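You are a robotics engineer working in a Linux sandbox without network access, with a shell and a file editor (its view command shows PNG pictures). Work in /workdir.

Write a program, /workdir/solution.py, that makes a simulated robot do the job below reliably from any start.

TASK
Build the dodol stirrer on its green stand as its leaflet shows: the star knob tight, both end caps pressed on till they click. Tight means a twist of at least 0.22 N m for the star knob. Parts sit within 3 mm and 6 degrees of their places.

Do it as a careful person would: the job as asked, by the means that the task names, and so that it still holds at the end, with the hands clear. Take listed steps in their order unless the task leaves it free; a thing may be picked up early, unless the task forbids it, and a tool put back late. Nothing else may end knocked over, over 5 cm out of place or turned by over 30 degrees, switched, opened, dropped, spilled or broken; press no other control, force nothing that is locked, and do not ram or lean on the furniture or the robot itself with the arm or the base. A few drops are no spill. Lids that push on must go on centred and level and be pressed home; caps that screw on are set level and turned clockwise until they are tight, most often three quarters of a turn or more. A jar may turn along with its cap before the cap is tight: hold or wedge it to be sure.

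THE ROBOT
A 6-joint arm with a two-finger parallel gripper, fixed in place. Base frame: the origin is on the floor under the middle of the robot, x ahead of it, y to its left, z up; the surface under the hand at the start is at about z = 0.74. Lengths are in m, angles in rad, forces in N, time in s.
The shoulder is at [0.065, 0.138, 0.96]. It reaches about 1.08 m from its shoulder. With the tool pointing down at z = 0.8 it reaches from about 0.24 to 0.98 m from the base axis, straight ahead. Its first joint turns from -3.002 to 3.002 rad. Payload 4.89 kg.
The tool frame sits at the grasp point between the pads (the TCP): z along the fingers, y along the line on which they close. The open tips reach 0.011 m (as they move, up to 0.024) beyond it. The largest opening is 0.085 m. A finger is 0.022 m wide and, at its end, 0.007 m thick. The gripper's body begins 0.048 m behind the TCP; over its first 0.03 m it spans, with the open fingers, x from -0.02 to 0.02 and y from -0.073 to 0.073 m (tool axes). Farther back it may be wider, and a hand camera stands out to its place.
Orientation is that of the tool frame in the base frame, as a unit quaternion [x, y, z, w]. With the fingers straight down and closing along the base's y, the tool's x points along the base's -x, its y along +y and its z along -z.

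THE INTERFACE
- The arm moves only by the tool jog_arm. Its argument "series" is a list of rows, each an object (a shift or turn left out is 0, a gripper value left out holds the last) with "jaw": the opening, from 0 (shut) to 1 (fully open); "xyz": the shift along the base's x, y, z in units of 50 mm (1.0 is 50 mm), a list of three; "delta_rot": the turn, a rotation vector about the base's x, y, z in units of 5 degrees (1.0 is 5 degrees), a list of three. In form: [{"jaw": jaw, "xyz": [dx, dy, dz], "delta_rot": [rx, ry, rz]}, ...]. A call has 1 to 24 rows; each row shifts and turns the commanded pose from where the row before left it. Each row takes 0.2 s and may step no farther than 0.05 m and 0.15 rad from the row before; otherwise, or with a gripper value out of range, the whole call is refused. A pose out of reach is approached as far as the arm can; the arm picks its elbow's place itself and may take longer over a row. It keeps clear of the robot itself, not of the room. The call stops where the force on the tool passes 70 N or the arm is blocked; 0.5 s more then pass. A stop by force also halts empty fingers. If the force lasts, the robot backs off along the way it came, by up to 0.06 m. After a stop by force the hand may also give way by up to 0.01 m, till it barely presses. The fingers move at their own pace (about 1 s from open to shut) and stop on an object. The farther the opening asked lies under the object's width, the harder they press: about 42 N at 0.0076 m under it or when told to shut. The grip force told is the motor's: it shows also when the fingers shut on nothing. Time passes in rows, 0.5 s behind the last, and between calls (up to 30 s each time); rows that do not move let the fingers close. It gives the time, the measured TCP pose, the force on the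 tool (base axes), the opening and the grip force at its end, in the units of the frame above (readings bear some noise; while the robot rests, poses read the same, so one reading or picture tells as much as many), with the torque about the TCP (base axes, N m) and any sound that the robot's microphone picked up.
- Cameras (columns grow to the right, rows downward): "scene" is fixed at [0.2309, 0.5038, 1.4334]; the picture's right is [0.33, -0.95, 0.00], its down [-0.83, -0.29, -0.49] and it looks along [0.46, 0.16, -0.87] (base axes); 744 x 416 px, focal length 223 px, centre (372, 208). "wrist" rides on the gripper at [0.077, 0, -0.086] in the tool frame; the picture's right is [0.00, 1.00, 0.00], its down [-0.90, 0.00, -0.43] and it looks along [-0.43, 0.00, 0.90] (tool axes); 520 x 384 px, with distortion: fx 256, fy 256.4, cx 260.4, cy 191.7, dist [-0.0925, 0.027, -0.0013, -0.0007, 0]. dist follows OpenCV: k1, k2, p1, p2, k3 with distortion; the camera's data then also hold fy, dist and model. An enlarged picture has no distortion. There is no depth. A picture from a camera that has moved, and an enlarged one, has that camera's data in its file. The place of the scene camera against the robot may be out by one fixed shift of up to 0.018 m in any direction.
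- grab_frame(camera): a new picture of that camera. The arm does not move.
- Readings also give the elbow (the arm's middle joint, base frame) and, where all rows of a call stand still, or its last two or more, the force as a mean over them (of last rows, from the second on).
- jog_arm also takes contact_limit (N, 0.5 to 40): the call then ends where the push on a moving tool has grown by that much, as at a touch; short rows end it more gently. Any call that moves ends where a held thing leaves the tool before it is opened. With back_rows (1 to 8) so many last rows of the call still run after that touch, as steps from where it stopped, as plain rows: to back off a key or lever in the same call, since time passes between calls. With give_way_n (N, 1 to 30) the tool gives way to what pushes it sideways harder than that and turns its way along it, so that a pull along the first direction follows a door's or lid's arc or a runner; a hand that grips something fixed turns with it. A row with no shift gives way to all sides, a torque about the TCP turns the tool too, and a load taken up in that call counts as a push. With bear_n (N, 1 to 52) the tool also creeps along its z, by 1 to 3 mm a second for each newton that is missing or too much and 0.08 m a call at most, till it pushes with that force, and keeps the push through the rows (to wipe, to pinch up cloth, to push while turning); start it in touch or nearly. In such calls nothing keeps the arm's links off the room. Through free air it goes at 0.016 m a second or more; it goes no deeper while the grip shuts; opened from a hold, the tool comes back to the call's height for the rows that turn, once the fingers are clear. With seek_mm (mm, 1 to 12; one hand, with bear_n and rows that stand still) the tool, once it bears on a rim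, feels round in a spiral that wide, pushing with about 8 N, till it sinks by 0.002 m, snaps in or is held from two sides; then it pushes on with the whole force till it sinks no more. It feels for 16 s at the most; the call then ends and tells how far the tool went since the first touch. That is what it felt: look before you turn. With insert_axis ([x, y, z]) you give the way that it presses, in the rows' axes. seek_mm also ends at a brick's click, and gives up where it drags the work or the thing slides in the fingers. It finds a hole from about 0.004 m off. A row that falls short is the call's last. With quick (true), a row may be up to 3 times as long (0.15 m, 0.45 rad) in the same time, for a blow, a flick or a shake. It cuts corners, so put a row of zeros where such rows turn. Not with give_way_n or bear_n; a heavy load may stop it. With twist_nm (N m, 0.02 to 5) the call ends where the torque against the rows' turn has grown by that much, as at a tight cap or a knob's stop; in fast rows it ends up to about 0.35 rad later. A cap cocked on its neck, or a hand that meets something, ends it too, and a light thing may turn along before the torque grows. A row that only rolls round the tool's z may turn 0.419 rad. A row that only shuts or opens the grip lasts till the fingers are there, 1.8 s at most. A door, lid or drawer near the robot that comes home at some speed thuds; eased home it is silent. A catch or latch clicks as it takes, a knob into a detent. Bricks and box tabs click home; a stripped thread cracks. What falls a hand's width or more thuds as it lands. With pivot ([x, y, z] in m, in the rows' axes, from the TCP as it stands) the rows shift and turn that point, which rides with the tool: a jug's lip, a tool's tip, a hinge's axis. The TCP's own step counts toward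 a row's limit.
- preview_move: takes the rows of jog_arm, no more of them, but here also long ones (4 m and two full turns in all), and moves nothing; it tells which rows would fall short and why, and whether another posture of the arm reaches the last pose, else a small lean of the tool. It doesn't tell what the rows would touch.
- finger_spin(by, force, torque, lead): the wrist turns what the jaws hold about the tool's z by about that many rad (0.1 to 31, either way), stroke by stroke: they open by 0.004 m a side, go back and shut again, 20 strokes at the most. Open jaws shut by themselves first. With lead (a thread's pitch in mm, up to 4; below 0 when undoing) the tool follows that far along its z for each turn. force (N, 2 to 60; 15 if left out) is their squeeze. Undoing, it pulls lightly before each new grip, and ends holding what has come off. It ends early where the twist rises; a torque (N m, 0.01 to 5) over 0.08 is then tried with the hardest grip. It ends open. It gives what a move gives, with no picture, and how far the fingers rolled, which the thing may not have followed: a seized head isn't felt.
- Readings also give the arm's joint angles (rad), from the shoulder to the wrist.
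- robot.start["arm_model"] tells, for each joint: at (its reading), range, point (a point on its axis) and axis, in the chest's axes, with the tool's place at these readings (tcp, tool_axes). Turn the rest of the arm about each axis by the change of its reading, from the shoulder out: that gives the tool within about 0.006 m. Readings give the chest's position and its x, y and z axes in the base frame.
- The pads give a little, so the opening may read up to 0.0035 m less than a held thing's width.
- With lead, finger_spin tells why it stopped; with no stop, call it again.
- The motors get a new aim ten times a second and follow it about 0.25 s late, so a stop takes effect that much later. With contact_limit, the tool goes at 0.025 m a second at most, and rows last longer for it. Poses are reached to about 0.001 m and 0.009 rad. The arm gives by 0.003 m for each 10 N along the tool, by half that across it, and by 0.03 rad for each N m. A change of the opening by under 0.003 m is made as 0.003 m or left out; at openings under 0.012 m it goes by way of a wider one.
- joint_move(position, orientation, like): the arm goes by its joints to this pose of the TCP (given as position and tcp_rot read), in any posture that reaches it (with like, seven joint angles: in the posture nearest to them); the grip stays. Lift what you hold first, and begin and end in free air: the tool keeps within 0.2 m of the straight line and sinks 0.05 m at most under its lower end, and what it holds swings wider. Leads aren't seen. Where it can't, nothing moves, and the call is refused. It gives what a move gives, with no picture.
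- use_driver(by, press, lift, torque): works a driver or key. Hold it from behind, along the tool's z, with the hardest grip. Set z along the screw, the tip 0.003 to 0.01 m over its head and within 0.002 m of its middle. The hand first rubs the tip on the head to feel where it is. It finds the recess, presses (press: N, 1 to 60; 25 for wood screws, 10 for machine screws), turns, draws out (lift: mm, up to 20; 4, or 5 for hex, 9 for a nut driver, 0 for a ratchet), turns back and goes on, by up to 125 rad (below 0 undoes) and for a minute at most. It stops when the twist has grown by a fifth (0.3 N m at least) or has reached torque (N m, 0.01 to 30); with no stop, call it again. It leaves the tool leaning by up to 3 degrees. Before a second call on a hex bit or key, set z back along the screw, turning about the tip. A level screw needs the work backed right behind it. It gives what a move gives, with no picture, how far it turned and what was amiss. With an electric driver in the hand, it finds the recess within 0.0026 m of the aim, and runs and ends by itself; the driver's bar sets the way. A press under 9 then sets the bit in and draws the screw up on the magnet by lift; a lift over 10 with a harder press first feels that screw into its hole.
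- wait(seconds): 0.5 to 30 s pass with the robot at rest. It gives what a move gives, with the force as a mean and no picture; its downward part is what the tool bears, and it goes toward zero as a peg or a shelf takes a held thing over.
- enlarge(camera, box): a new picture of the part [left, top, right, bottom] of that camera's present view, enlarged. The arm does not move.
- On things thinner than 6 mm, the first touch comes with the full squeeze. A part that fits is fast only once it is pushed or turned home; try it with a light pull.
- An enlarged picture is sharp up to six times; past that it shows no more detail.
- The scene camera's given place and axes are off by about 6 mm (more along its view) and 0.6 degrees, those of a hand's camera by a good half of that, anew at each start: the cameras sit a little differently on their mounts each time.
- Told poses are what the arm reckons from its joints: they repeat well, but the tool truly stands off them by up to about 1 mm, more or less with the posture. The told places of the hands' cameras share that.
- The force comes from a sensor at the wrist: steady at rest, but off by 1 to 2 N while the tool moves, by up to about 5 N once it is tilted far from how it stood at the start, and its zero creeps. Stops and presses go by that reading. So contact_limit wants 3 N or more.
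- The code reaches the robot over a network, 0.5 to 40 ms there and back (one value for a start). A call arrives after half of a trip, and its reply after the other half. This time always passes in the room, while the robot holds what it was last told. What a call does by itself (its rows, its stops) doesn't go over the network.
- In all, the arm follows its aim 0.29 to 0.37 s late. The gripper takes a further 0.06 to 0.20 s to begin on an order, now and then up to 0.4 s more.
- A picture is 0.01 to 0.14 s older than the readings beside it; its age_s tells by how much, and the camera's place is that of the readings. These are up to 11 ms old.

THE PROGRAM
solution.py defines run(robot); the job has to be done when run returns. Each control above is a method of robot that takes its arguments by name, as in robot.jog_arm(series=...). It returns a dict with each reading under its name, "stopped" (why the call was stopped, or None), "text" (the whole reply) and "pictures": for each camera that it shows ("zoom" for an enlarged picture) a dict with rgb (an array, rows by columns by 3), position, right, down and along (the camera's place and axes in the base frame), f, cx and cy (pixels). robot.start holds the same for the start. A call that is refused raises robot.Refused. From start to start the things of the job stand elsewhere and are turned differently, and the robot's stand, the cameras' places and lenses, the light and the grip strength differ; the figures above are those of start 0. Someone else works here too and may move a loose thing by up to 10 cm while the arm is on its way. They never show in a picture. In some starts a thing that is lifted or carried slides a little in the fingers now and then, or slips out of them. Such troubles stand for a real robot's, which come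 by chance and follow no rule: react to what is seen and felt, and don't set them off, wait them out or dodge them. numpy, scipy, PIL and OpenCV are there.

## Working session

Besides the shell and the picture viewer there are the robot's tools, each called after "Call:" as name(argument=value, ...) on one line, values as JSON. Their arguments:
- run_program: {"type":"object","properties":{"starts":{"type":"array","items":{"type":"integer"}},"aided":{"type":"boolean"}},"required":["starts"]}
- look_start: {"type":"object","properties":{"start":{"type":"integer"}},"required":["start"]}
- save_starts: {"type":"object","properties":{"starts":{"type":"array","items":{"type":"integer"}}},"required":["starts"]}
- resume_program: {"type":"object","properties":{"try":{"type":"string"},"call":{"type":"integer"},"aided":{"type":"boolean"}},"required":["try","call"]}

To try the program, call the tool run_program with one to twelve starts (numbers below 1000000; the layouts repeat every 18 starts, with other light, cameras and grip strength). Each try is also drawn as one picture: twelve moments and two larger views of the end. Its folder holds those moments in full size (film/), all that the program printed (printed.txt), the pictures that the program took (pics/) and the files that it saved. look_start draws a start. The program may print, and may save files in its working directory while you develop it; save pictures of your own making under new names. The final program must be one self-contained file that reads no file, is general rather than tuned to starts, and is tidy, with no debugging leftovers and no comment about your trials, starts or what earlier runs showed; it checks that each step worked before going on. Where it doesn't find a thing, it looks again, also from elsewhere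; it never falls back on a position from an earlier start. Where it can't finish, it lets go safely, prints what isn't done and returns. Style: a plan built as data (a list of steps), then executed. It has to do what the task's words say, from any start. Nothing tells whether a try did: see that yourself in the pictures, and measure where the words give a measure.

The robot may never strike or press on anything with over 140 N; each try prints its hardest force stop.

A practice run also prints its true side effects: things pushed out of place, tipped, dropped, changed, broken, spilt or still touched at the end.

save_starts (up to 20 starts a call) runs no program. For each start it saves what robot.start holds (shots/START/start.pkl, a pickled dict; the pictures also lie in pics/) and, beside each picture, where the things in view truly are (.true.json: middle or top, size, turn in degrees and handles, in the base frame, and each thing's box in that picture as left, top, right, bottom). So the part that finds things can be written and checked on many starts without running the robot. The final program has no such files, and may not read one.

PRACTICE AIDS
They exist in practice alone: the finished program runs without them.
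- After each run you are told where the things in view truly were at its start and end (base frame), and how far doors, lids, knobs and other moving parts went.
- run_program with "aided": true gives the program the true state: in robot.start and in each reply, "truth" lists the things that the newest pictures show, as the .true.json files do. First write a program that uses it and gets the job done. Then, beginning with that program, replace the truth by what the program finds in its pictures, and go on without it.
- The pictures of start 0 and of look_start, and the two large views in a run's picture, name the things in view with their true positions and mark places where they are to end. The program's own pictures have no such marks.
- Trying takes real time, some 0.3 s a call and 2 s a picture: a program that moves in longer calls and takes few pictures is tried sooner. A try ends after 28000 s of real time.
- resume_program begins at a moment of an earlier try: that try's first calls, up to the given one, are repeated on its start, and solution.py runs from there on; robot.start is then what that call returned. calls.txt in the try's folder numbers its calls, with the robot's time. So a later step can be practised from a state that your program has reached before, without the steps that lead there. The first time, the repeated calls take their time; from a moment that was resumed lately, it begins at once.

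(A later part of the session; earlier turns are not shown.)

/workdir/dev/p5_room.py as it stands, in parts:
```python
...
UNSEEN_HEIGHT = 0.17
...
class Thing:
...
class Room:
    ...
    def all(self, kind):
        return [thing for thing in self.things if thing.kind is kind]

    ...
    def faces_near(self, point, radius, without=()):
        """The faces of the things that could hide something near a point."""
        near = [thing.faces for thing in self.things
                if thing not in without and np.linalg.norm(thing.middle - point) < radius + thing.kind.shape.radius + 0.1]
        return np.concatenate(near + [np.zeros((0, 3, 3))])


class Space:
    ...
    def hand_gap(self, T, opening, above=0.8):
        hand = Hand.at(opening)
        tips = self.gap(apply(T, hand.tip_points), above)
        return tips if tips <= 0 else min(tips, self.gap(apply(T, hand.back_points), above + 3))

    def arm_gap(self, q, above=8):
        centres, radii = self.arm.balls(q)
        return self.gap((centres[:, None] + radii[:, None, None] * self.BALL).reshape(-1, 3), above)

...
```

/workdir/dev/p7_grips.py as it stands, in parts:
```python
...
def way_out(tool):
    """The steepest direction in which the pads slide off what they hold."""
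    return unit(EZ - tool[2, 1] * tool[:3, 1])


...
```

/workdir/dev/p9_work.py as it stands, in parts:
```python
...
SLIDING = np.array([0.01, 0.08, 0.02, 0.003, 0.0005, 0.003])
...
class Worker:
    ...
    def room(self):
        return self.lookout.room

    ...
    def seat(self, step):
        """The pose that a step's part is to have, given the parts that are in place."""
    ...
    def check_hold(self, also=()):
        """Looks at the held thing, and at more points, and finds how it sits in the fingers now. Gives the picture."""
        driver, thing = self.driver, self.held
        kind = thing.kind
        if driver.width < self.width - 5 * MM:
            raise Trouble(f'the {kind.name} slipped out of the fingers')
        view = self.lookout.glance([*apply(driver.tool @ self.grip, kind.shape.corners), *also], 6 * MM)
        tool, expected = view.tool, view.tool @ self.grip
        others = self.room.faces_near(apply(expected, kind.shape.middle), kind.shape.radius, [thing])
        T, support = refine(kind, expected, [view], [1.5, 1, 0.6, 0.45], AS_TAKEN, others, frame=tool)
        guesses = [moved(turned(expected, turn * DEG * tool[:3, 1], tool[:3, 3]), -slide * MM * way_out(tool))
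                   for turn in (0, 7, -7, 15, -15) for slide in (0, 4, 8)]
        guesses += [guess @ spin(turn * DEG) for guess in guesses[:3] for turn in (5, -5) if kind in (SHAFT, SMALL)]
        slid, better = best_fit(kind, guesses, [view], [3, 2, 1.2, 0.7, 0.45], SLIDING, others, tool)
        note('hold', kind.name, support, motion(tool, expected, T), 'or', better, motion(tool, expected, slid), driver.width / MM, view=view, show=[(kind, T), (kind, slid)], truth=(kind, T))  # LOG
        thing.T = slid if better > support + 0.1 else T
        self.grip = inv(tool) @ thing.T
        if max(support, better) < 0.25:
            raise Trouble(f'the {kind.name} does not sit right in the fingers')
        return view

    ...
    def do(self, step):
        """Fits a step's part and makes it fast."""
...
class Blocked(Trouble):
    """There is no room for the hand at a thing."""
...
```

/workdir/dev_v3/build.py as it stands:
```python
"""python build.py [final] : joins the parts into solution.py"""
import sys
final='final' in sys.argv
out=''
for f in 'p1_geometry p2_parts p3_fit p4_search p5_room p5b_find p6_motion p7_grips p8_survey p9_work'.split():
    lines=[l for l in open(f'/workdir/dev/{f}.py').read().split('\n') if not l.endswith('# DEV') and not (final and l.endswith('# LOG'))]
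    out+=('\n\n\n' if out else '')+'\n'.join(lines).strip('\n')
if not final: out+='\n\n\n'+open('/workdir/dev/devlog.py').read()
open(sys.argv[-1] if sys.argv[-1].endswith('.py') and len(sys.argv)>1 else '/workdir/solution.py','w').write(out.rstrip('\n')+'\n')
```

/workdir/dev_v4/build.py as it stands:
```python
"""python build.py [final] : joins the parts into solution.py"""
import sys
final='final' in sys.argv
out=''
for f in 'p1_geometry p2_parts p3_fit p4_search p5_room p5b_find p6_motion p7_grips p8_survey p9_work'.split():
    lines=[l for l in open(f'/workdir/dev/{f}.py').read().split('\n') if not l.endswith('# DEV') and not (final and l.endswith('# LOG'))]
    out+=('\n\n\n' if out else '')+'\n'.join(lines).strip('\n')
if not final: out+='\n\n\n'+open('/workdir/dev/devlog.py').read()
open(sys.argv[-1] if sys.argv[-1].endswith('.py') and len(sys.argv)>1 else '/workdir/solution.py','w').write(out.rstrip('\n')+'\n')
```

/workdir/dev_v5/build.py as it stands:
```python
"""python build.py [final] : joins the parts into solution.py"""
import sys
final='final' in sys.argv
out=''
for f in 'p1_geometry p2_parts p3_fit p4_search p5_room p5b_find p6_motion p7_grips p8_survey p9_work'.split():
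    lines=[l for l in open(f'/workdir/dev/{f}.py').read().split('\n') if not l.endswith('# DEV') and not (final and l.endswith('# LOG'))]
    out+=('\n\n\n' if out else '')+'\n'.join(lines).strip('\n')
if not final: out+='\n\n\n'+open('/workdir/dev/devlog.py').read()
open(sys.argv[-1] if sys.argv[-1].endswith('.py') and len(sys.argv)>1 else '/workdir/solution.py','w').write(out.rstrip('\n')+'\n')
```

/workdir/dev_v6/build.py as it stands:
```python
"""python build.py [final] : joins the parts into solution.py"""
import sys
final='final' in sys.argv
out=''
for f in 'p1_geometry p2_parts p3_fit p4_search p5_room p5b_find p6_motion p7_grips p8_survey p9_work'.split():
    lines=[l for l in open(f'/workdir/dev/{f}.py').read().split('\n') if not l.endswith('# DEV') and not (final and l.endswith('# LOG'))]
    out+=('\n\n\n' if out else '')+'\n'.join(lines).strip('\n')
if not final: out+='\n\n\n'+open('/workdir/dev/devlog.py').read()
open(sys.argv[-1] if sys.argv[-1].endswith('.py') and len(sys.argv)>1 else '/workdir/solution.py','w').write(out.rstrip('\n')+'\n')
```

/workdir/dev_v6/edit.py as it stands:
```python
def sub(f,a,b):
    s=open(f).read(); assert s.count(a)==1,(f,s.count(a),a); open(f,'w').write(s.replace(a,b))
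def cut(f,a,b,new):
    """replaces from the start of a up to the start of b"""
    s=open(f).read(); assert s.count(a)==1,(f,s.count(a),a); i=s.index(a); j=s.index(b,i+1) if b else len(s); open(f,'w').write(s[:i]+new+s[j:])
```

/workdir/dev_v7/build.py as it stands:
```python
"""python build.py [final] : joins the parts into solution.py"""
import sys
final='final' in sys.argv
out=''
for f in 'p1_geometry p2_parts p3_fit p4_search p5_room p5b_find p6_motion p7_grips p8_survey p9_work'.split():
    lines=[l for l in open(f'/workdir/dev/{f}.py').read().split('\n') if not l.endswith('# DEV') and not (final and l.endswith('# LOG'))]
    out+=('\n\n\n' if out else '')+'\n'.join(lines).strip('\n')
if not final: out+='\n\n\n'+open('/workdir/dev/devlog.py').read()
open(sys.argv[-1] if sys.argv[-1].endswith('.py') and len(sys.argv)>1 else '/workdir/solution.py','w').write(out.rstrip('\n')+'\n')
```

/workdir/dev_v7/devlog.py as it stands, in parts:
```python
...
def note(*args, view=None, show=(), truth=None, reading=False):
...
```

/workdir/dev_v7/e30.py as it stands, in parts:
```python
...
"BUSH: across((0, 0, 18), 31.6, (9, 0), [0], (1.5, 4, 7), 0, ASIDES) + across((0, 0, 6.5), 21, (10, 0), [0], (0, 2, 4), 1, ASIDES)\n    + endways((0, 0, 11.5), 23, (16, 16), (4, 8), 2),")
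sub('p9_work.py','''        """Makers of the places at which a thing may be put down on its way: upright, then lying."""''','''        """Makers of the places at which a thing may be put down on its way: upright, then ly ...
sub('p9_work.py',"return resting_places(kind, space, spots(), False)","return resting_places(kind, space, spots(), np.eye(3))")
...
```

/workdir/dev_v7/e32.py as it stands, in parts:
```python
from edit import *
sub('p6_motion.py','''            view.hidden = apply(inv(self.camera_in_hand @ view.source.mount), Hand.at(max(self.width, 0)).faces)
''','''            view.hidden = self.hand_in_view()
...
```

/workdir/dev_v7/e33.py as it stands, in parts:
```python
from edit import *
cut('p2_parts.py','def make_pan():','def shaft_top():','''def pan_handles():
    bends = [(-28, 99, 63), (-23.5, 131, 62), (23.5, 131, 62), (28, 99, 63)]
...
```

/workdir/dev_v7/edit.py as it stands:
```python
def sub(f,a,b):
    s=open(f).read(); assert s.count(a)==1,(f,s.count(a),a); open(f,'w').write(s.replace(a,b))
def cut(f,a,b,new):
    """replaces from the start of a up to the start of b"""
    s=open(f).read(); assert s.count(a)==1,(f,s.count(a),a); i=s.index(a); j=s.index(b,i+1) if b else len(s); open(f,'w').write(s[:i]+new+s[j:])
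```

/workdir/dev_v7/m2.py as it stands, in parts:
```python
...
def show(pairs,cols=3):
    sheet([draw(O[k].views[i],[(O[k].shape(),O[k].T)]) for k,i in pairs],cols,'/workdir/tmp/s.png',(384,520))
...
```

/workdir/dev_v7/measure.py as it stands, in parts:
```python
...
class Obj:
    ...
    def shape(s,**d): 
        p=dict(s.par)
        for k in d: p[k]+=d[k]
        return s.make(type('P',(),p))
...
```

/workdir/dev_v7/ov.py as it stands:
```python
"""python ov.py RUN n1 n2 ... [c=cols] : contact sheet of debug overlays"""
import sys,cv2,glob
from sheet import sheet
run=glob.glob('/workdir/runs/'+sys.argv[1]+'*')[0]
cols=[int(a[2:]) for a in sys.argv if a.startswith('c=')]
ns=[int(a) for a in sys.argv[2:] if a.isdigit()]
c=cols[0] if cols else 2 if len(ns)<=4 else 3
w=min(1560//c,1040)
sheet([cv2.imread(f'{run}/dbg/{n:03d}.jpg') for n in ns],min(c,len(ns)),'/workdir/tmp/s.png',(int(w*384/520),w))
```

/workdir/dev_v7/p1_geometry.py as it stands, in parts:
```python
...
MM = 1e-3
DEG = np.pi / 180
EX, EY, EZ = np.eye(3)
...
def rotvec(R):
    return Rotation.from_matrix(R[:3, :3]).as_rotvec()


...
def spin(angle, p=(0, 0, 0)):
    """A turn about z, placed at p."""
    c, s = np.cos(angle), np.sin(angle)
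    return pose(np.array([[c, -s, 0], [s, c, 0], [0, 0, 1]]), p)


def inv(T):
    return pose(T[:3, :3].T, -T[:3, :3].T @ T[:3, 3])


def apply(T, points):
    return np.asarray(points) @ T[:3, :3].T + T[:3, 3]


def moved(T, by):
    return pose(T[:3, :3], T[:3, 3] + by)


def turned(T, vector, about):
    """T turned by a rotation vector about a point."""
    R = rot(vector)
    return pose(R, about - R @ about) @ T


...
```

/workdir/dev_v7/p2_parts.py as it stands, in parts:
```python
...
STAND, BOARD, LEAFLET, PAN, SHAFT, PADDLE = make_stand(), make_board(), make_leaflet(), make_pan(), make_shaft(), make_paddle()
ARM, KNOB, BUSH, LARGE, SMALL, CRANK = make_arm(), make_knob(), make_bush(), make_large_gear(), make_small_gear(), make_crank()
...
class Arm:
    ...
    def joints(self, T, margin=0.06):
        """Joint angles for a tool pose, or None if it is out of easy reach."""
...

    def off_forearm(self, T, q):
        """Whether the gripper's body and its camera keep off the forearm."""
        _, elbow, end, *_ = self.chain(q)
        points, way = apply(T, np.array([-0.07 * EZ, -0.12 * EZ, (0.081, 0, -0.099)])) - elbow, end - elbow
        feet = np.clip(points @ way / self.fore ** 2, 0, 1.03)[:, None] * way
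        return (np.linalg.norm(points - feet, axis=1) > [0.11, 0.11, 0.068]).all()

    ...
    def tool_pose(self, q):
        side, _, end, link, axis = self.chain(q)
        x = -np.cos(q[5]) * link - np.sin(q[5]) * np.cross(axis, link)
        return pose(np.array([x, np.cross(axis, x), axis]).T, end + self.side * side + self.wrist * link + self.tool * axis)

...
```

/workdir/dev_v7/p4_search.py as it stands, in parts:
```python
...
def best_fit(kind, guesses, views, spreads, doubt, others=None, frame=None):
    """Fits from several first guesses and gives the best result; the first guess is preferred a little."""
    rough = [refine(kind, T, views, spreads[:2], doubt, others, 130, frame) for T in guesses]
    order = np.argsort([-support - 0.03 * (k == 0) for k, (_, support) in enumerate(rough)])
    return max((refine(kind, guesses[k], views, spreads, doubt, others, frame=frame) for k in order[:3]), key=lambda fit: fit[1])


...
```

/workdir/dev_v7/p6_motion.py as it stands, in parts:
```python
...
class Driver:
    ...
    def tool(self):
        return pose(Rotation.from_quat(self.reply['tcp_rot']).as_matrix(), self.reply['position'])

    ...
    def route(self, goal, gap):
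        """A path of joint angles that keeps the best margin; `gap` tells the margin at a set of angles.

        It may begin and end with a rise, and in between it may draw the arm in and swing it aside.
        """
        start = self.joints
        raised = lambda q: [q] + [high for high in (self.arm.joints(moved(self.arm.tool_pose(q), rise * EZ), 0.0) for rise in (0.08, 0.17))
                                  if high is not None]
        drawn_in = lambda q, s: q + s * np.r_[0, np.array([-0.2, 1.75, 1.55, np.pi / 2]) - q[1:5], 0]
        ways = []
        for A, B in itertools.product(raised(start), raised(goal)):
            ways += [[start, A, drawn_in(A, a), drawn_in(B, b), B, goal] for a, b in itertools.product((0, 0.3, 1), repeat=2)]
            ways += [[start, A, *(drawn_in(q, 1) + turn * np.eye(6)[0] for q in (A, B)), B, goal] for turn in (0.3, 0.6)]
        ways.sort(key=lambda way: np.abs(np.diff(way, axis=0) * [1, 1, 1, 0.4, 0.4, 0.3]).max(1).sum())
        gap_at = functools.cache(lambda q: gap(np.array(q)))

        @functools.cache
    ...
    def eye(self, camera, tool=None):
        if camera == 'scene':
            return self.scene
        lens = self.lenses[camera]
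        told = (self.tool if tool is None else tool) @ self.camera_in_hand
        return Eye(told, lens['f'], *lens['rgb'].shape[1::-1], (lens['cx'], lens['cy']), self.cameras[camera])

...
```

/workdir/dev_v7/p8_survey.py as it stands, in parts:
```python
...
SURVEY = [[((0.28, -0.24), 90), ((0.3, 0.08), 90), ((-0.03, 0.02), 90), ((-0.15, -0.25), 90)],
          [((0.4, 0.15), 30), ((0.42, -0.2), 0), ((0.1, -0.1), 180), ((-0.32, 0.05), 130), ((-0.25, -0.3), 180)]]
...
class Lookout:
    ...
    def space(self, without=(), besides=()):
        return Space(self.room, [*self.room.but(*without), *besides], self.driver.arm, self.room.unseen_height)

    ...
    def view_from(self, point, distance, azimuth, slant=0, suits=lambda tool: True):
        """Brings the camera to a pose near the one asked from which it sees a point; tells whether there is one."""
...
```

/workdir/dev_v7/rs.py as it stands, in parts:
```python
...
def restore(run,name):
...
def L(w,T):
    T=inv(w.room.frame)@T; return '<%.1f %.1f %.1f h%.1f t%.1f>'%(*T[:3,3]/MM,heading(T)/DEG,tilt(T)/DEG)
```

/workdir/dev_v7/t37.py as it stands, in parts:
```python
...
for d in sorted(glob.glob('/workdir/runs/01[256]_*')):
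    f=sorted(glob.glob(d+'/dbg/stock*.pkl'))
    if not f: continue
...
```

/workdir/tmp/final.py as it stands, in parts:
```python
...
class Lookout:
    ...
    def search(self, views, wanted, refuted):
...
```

```bash
cd /workdir/dev; cat > t48.py <<'EOF'
from rs import *
for name in ('trouble6','stock112'):
    w=restore('020_start213',name)
    d=w.driver
    print(name,L(w,d.tool),d.joints.round(2),d.width)
    for uh in (0,UNSEEN_HEIGHT):
        w.room.unseen_height=uh
        sp=w.lookout.space()
        print('  unseen',uh,'arm',sp.arm_gap(d.joints),'hand',sp.hand_gap(d.tool,d.width,10))
        for rise in (0.08,0.17):
            q=d.arm.joints(moved(d.tool,rise*EZ),0.0)
            print('   rise',rise,None if q is None else (sp.arm_gap(q),sp.hand_gap(d.arm.tool_pose(q),d.width,10)))
EOF
python t48.py; sed -n '533,538p' /workdir/runs/020_start213/replies.txt | cut -c1-420
```

```text
trouble6 <243.9 68.4 107.8 h18.6 t162.4> [0.42 1.14 0.56 1.55 1.3  1.3 ] 0.0
  unseen 0 arm 12 hand 12
   rise 0.08 (12, 12)
   rise 0.17 None
  unseen 0.17 arm 12 hand 0
   rise 0.08 (12, 0)
   rise 0.17 None
stock112 <243.8 69.6 167.7 h18.6 t162.4> [0.42 1.13 0.42 1.4  1.3  1.3 ] 0.0241
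  unseen 0 arm 12 hand 12
   rise 0.08 None
   rise 0.17 None
  unseen 0.17 arm 12 hand 0
   rise 0.08 None
   rise 0.17 None
jog_arm {'series': 4}
   time_s: 700.2 | position: [0.7476, 0.5201, 0.867] | tcp_rot: [0.447, 0.885, 0.036, -0.123] | wrist_force: [-0.7, 1.0, 0.1] | torque: [-0.15, -0.11, 0.04] | grip_width: 0.0241 | grip_force: 0.2 | joint angles: [0.424, 1.082, 0.0, 0.611, 1.593, 1.332, 1.347] | elbow: [0.399, 0.1613, 1.1589] | joints allow a turn about the tool's z of: [1.571, -4.363] | chest position: [-0.0001, 0.0003, 0.96] | chest axes: [[1.0, 0.0
jog_arm {'series': 2}
   time_s: 701.4 | position: [0.7486, 0.52, 0.8184] | tcp_rot: [0.446, 0.886, 0.037, -0.123] | wrist_force: [-0.5, 0.8, 0.0] | torque: [-0.12, -0.09, 0.03] | grip_width: 0.0241 | grip_force: 0.0 | joint angles: [0.424, 1.119, 0.0, 0.665, 1.686, 1.332, 1.346] | elbow: [0.4061, 0.1641, 1.1449] | joints allow a turn about the tool's z of: [1.571, -4.363] | chest position: [-0.0001, 0.0003, 0.96] | chest axes: [[1.0, 0.0
jog_arm {'series': 1}
   time_s: 702.4 | position: [0.7491, 0.5202, 0.8173] | tcp_rot: [0.446, 0.886, 0.042, -0.122] | wrist_force: [-0.7, 0.8, -0.1] | torque: [-0.12, -0.09, 0.05] | grip_width: 0.0241 | grip_force: 0.1 | joint angles: [0.422, 1.115, 0.0, 0.677, 1.7, 1.328, 1.342] | elbow: [0.4049, 0.1629, 1.147] | joints allow a turn about the tool's z of: [1.571, -4.363] | chest position: [-0.0001, 0.0003, 0.96] | chest axes: [[1.0, 0.0
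```

```bash
cd /workdir/dev; cat > e2.py <<'EOF'
from edit import *
cut('p6_motion.py','        raised = lambda q: [q]','        drawn_in =','''        raised = lambda q: [q] + [high for high in (self.arm.raised(q, rise) for rise in (0.08, 0.17)) if high is not None]
''')
sub('p2_parts.py','''    def off_forearm(self, T, q):''','''    def raised(self, q, rise):
        """Joint angles with the hand so much higher, or None. An arm at full stretch is swung up as it is."""
        high = self.joints(moved(self.tool_pose(q), rise * EZ), 0.0)
        return q - rise / (self.upper + self.fore) * np.array([0, 1, 0, 1, 0, 0]) if high is None and q[2] < 1 else high

    def off_forearm(self, T, q):''')
cut('p9_work.py','        guesses = [moved(turned(expected, turn','        note(\'hold\'','''        slips = lambda turns: [moved(turned(expected, turn * DEG * tool[:3, 1], tool[:3, 3]), -slide * MM * way_out(tool))
                               for turn in turns for slide in (0, 4, 8)]
        fit = lambda guesses: best_fit(kind, guesses, [view], [3, 2, 1.2, 0.7, 0.45], SLIDING, others, tool)
        rolls = [guess @ spin(turn * DEG) for guess in slips([0]) for turn in (5, -5) if kind in (SHAFT, SMALL)]
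        slid, better = fit(slips([0, 7, -7, 15, -15]) + rolls)
        if max(support, better) < 0.45:
            slid, better = max((slid, better), fit(slips([22, -22, 29, -29, 36, -36])), key=lambda entry: entry[1])
''')
EOF
python e2.py; cat > t49.py <<'EOF'
from rs import *
w=restore('020_start213','stock112'); d=w.driver
w.room.unseen_height=UNSEEN_HEIGHT
calls=[]
d.follow=lambda poses,*a,**k: calls.append(poses)
for point,az in SURVEY[0]:
    t=time.time(); ok=w.lookout.view_from(apply(w.room.frame,(*point,0)),0.52,az); print(ok,len(calls[-1]) if calls else 0,round(time.time()-t,1))
print([L(w,T) for T in calls[0][:8]])
import p9_work
p9_work.note=lambda *a,**k: print(a); p9_work.motion=lambda tool,A,B:(rotvec(inv(tool)@B@inv(A)@tool)/DEG).round(1)
ims=[]
for n in (58,64):
    w=restore('020_start213',n); v=w.view
    w.lookout.glance=lambda *a: v
    w.width=w.driver.width
    try: w.check_hold()
    except Trouble as e: print(e)
EOF
python t49.py; python ov.py 020_start213 58 64
```

```text
True 16 0.1
True 16 0.0
True 16 0.0
True 16 0.0
['<240.5 60.0 205.8 h18.0 t162.4>', '<236.1 48.6 243.0 h18.0 t162.4>', '<245.4 33.3 264.7 h9.8 t163.6>', '<253.7 16.5 285.4 h1.7 t164.9>', '<261.2 -1.7 304.9 h-6.5 t166.1>', '<267.6 -21.3 323.3 h-14.6 t167.4>', '<273.1 -42.2 340.4 h-22.8 t168.7>', '<277.6 -64.2 356.0 h-31.0 t169.9>']
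('hold', 'paddle shaft', np.float64(0.09029683310452867), array([ 0. , -0.1, -0.1]), 'or', np.float64(0.35477070517877096), array([  0.5, -31.3,   1.5]), 11.5)
('hold', 'paddle shaft', np.float64(0.18911095466786598), array([ 0.3, -0.3, -0.2]), 'or', np.float64(0.5568243971442582), array([ -0. , -14.4,  -2.2]), 11.5)
```

View /workdir/tmp/s.png

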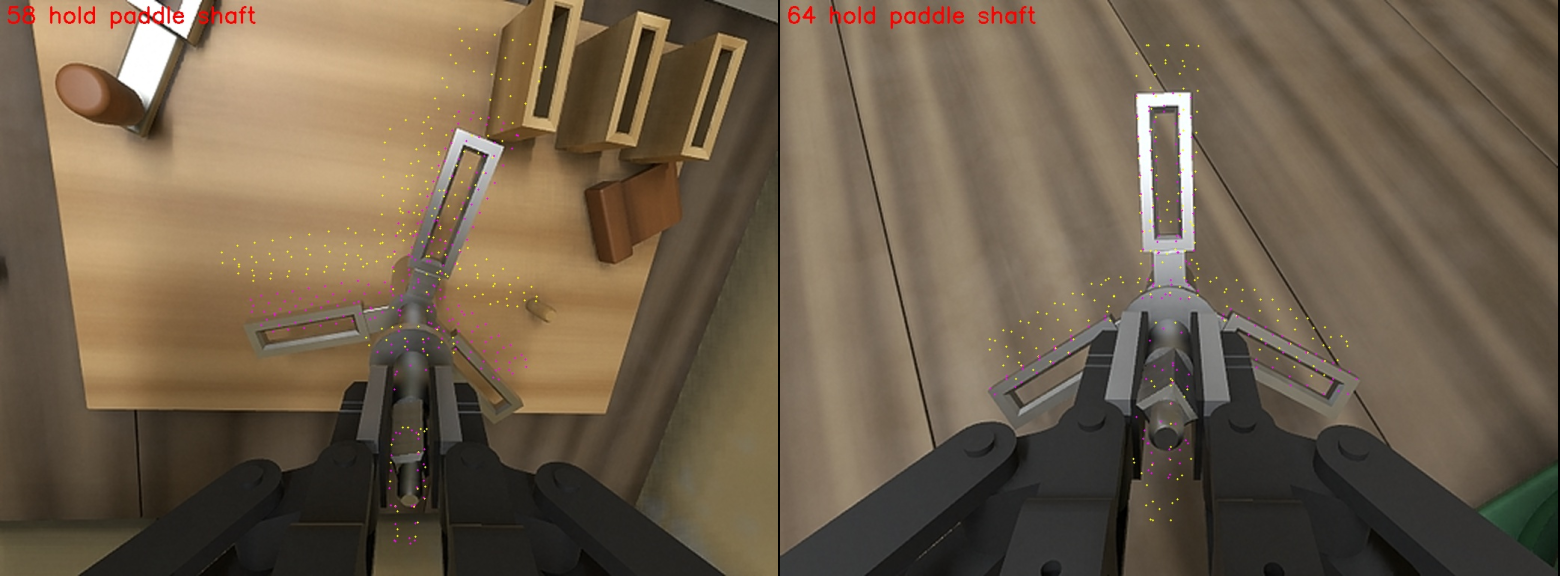

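```bash
cd /workdir/dev; cat > t50.py <<'EOF'
from rs import *
w=restore('020_start213',58); view=w.view; kind=SHAFT; thing=w.held
tool=view.tool; expected=tool@inv(tool)@w.show[0][1]
others=w.room.faces_near(apply(expected,kind.shape.middle),kind.shape.radius,[thing])
for turns,slides,rolls in (([22,-22,29,-29,36,-36,43,-43],(0,4,8),(0,)),([22,-22,29,-29,36,-36,43,-43],(0,4,8),(0,8,-8,16,-16))):
    g=[moved(turned(expected,t*DEG*tool[:3,1],tool[:3,3]),-s*MM*way_out(tool))@spin(r*DEG) for t in turns for s in slides for r in rolls]
    t0=time.time(); T,s=best_fit(kind,g,[view],[3,2,1.2,0.7,0.45],SLIDING,others,tool)
    print(s,(rotvec(inv(tool)@T@inv(expected)@tool)/DEG).round(1),(inv(tool)@T@inv(expected)@tool)[:3,3]/MM,time.time()-t0)
EOF
python t50.py; grep -n "def best_fit" -A14 p3_fit.py p4_search.py
```

```text
0.36095370684630507 [  0.4 -30.9   1.6] [-1.46583986  0.23616843 10.94899547] 0.14162397384643555
0.36095370684630507 [  0.4 -30.9   1.6] [-1.46583986  0.23616843 10.94899547] 0.5579864978790283
p4_search.py:226:def best_fit(kind, guesses, views, spreads, doubt, others=None, frame=None):
p4_search.py-227-    """Fits from several first guesses and gives the best result; the first guess is preferred a little."""
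p4_search.py-228-    rough = [refine(kind, T, views, spreads[:2], doubt, others, 130, frame) for T in guesses]
p4_search.py-229-    order = np.argsort([-support - 0.03 * (k == 0) for k, (_, support) in enumerate(rough)])
p4_search.py-230-    return max((refine(kind, guesses[k], views, spreads, doubt, others, frame=frame) for k in order[:3]), key=lambda fit: fit[1])
p4_search.py-231-
p4_search.py-232-
p4_search.py-233-def calibrate(things, views, cameras, spreads, room):
p4_search.py-234-    """Corrects the cameras' mounts, and the places of things that stand level, until the views agree."""
p4_search.py-235-    doubt = np.r_[np.tile([0.02] * 3 + [0.01] * 3, len(cameras)), np.tile(ON_LEVEL, len(things))]
p4_search.py-236-    for spread in spreads:
p4_search.py-237-        terms = []
p4_search.py-238-        for k, thing in enumerate(things, len(cameras)):
p4_search.py-239-            for view, match, width in matches(thing.kind, thing.T, views, spread * MM, room.faces_round(thing), 400):
p4_search.py-240-                J = np.zeros((len(match.points), len(doubt) // 6, 6))
```

```bash
cd /workdir/dev; cat > e3.py <<'EOF'
from edit import *
cut('p9_work.py','        slips = lambda turns','        note(\'hold\'','''        guesses = [moved(turned(expected, turn * DEG * tool[:3, 1], tool[:3, 3]), -slide * MM * way_out(tool))
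                   for turn in (0, 7, -7, 15, -15) for slide in (0, 4, 8)]
        guesses += [guess @ spin(turn * DEG) for guess in guesses[:3] for turn in (5, -5) if kind in (SHAFT, SMALL)]
        slid, better = best_fit(kind, guesses, [view], [3, 2, 1.2, 0.7, 0.45], SLIDING, others, tool)
''')
EOF
python e3.py
cat > t51.py <<'EOF'
"""planner dry run on the first stock of recorded runs, walls a little closer"""
from rs import *
import os
def dry(w):
    out=[]
    def pick(thing,choose):
        c,g,pl=choose()
        if g is None: raise Blocked(thing)
        out.append('%s%s%.0f'%('' if pl.step else '~',thing.kind.name[:2]+thing.kind.name[-1],c)); w.held=thing; return pl
    def put(pl):
        w.held.T=pl.T
        if pl.step: pl.step.thing=w.held; w.held.fitted=True
        w.held=None
    def drag(thing,tool,way): out.append('DRAG'+thing.kind.name[:3]); thing.T=moved(thing.T,way)
    w.pick,w.put,w.drag=pick,put,drag; w.tighten=w.click=lambda s:None; w.locate=lambda *a,**k:None; w.lookout.glance=lambda *a:None
    for step in w.plan:
        for k in range(3):
            try: w.do(step); break
            except Trouble as e:
                out.append('!!%s'%e)
        else:
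            th=[t for t in w.room.all(step.kind) if t.loose]
            if th: th=th[-1]; out.append(L(w,th.T))
            else: th=Thing(step.kind,np.eye(4)); w.room.things.append(th)
            th.T=w.seat(step); th.fitted=True; step.thing=th
    return ' '.join(out)
for d in sys.argv[1:]:
    run=os.path.basename(d); name=sorted(os.path.basename(f)[:-4] for f in glob.glob(d+'/dbg/stock*.pkl'))[0]
    w=restore(run,name); w.room.side-=3*MM; w.room.back-=3*MM; t0=time.time()
    print(run,int(run.split('start')[1])%18,dry(w),round(time.time()-t0),'s',flush=True)
EOF
ls -d /workdir/runs/01[6-9]_* /workdir/runs/020_* > /tmp/all.txt; (timeout 570 python t51.py $(sed -n '1~2p' /tmp/all.txt) > /tmp/a.txt 2>&1 &) ; timeout 570 python t51.py $(sed -n '2~2p' /tmp/all.txt) > /tmp/b.txt 2>&1; sleep 5; cat /tmp/a.txt /tmp/b.txt | sort -k2 -n | cut -c1-260
```

```text
019_start180 0 ~stb0 ~pae4 ~pae8 pan0 pat2 pae1 ~pae6 pae1 ~pae6 pae1 gem1 stb0 ~brh5 brh1 lar1 smr1 crk1 yep2 blp3 7 s
020_start216 0 ~stb1 ~pae4 ~pae8 pan0 pat2 pae1 ~pae6 pae1 ~pae6 pae1 gem1 stb0 ~brh5 brh1 lar1 smr1 crk1 yep2 blp2 6 s
017_start109 1 pan0 pat1 ~pae9 ~pae8 pae1 ~pae7 pae1 ~pae12 ~pae8 pae1 gem1 stb0 brh1 lar1 smr1 crk6 yep2 blp3 7 s
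018_start127 1 pan0 pat1 ~pae9 ~pae8 pae1 ~pae7 pae1 ~pae12 ~pae8 pae1 gem1 stb0 brh1 lar1 smr1 crk6 yep2 blp3 8 s
017_start110 2 ~stb0 ~blp0 ~crk1 ~pae6 ~pae9 pan0 pat2 pae1 ~pae5 pae1 ~pae12 ~pae8 pae1 gem1 stb0 brh1 lar2 smr1 crk1 yep1 blp1 8 s
018_start111 3 ~stb0 ~pae1 ~yep1 pan0 pat1 pae1 ~pae6 pae1 ~pae11 ~pae8 pae1 gem1 stb0 brh3 lar1 smr1 crk1 yep1 blp1 5 s
017_start112 4 ~pae3 ~pae5 pan0 pat2 pae1 pae1 pae1 gem1 ~stb3 stb0 brh1 lar1 smr1 ~crk5 crk1 yep2 blp1 6 s
016_start59 5 ~stb0 ~pae5 pan0 pat1 pae1 ~pae5 pae1 ~pae9 ~pae8 pae1 gem1 stb0 brh1 lar1 smr1 crk1 yep1 blp2 5 s
019_start185 5 ~stb0 ~pae5 pan0 pat1 pae1 ~pae5 pae1 ~pae9 ~pae8 pae1 gem1 stb0 brh1 lar1 smr1 crk1 yep1 blp2 6 s
020_start203 5 ~stb0 ~pae5 pan0 pat1 pae1 ~pae5 pae1 ~pae9 ~pae8 pae1 gem1 stb0 brh1 lar1 smr1 crk1 yep1 blp2 5 s
017_start114 6 ~stb0 ~pae8 pan0 pat1 ~pae9 ~pae8 pae1 ~pae6 pae1 ~pae6 pae1 gem1 stb0 brh1 lar1 smr1 crk1 yep2 blp2 8 s
016_start61 7 ~gem1 ~pae7 ~yep3 pan0 pat2 ~pae6 pae1 ~pae9 ~pae8 pae1 ~pae12 pae4 gem1 ~stb3 stb0 brh1 lar1 smr1 crk1 yep1 blp1 12 s
019_start187 7 ~gem1 ~pae7 ~yep3 pan0 pat2 ~pae6 pae1 ~pae9 ~pae8 pae1 ~pae11 pae3 gem1 ~stb3 stb0 brh1 lar1 smr1 crk1 yep1 blp1 12 s
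018_start116 8 ~blp6 ~pae5 pan0 pat1 pae1 ~pae12 ~pae8 pae1 ~pae12 pae3 gem1 stb0 brh1 lar1 smr1 crk6 yep1 blp5 9 s
016_start45 9 ~gem1 ~pae5 pan0 ~pat8 pat1 pae1 ~pae9 ~pae8 pae1 ~pae6 pae1 gem1 stb0 brh3 lar1 smr1 crk2 yep1 blp2 13 s
020_start207 9 ~gem1 ~pae5 pan0 ~pat9 pat1 pae1 ~pae9 ~pae8 pae1 ~pae6 pae1 gem1 stb0 brh3 lar1 smr1 crk2 yep1 blp3 9 s
016_start46 10 ~yep0 ~pae5 pan0 ~pat6 pat1 pae1 ~pae8 ~pae8 pae1 ~pae13 ~pae8 pae1 gem1 stb1 brh1 lar1 smr1 crk1 yep1 blp1 14 s
019_start190 10 ~yep0 ~pae5 pan0 ~pat8 pat1 pae1 ~pae8 ~pae8 pae1 ~pae14 ~pae8 pae1 gem1 stb1 brh1 lar1 smr1 crk1 yep1 blp1 9 s
020_start208 10 ~yep0 ~pae5 pan0 ~pat6 pat1 pae1 ~pae8 ~pae8 pae1 ~pae13 ~pae8 pae1 gem1 stb1 brh1 lar1 smr1 crk1 yep1 blp1 8 s
016_start47 11 ~pae6 pan0 ~pat4 pat1 ~pae6 pae1 ~pae12 ~pae7 pae1 ~pae12 ~pae8 pae1 gem1 stb0 brh1 lar1 smr2 crk5 yep1 blp2 17 s
016_start49 13 ~stb0 ~pae3 ~yep1 ~pae4 pan0 pat2 pae1 pae1 ~pae11 ~pae8 pae1 gem1 stb0 brh3 lar1 smr1 crk3 yep1 blp1 7 s
019_start194 14 ~stb0 ~blp1 ~pae7 ~pae8 pan0 pat2 ~pae6 pae1 ~pae6 pae1 ~pae9 ~pae8 pae1 gem1 stb0 brh1 lar1 smr1 crk1 yep1 blp1 9 s
020_start212 14 ~stb0 ~pae7 ~blp2 ~pae8 pan0 pat2 ~pae6 pae1 ~pae6 pae1 ~pae6 pae1 gem1 stb0 brh1 lar1 smr1 crk1 yep1 blp1 7 s
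017_start123 15 ~blp0 ~pae1 pan0 pat2 ~pae10 pae3 ~pae13 pae6 DRAGpad ~pae21 ~pae14 pae3 gem1 stb0 brh1 lar1 smr1 crk1 yep4 blp1 17 s
018_start141 15 ~blp0 ~pae1 pan0 pat2 ~pae10 pae3 ~pae13 pae6 DRAGpad ~pae22 ~pae14 pae3 gem1 stb0 brh1 lar1 smr1 crk1 yep4 blp1 17 s
018_start159 15 ~blp0 ~pae1 pan0 pat2 ~pae10 pae3 ~pae13 pae6 DRAGpad ~pae21 ~pae14 pae3 gem1 stb0 brh1 lar1 smr1 crk1 yep4 blp1 17 s
019_start177 15 ~blp0 ~pae1 pan0 pat2 ~pae10 pae3 ~pae13 pae6 DRAGpad ~pae22 ~pae14 pae3 gem1 stb0 brh1 lar1 smr1 crk1 yep4 blp1 17 s
017_start124 16 ~stb0 ~yep1 ~pae7 pan0 pat1 ~pae6 pae1 ~pae12 ~pae8 pae1 ~pae12 ~pae8 pae1 gem1 stb0 brh1 lar1 smr2 crk4 yep1 blp2 16 s
018_start125 17 ~smr0 pan0 pat3 ~pae6 pae1 ~pae11 ~pae8 pae1 ~pae11 pae4 gem1 ~stb4 stb0 brh1 lar1 smr1 crk2 yep1 ~blp6 blp1 10 s
```

```bash
cd /workdir/dev; grep -h start213 /tmp/a.txt /tmp/b.txt | cut -c1-260; python build.py final /workdir/tmp/final.py; cat > lint.py <<'EOF'
import ast,sys,re,builtins,collections
src=open(sys.argv[1]).read(); tree=ast.parse(src)
loads=collections.Counter(n.id for n in ast.walk(tree) if isinstance(n,ast.Name) and isinstance(n.ctx,ast.Load))
attrs=collections.Counter(n.attr for n in ast.walk(tree) if isinstance(n,ast.Attribute) and isinstance(n.ctx,ast.Load))
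strings={n.value for n in ast.walk(tree) if isinstance(n,ast.Constant) and isinstance(n.value,str)}
top=set()
for n in tree.body:
    names=[]
    if isinstance(n,(ast.FunctionDef,ast.ClassDef)): names=[n.name]
    elif isinstance(n,ast.Assign): names=[m.id for t in n.targets for m in ast.walk(t) if isinstance(m,ast.Name)]
    elif isinstance(n,(ast.Import,ast.ImportFrom)): names=[(a.asname or a.name).split('.')[0] for a in n.names]
    for x in names:
        if x in top: print('redefined',x,n.lineno)
        top.add(x)
        if not loads[x] and x!='run': print('unused global',x,n.lineno)
    if isinstance(n,ast.ClassDef):
        for m in n.body:
            if isinstance(m,ast.FunctionDef) and not m.name.startswith('__') and not attrs[m.name] and m.name not in strings: print('unused method',n.name,m.name)
for n in ast.walk(tree):
    if isinstance(n,ast.Attribute) and isinstance(n.ctx,ast.Store) and not attrs[n.attr] and n.attr not in strings: print('attr never read',n.attr,n.lineno)
    if isinstance(n,ast.FunctionDef):
        st={m.id for m in ast.walk(n) if isinstance(m,ast.Name) and isinstance(m.ctx,ast.Store)}|{a.arg for a in n.args.args}
        ld={m.id for m in ast.walk(n) if isinstance(m,ast.Name) and isinstance(m.ctx,ast.Load)}|{m.target.id for m in ast.walk(n) if isinstance(m,ast.AugAssign) and isinstance(m.target,ast.Name)}
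        st|={h.name for h in ast.walk(n) if isinstance(h,ast.ExceptHandler) and h.name}
        for x in st-ld-{'_','self','cls'}: print('unused local',n.name,x,n.lineno)
alls={m.id for m in ast.walk(tree) if isinstance(m,ast.Name) and isinstance(m.ctx,ast.Store)}|{a.arg for a in ast.walk(tree) if isinstance(a,ast.arg)}|{n.name for n in ast.walk(tree) if isinstance(n,(ast.FunctionDef,ast.ClassDef,ast.ExceptHandler))}
for x in loads:
    if x not in alls and x not in top and not hasattr(builtins,x): print('undefined',x)
for i,l in enumerate(src.split('\n'),1):
    if len(l)>140: print('long',i,len(l))
    if re.search(r'note\(|LOG|DEV|open\(|pickle|truth|debug|\btrial|start \d',l): print('leftover',i,l[:100])
print(len(src.split('\n')),'lines')
EOF
python lint.py /workdir/tmp/final.py
```

```text
020_start213 15 ~blp0 ~pae1 pan0 pat2 ~pae10 pae3 ~pae13 pae6 DRAGpad ~pae21 ~pae14 pae3 gem1 stb0 brh1 lar1 smr1 crk1 yep4 blp1 15 s
unused global EY 15
unused local find_stand score 1810
unused local search score 1895
unused local pick cost 2199
unused local lower stopped 2377
unused local persist trouble 2561
long 514 145
long 1981 142
long 2176 142
2642 lines
```

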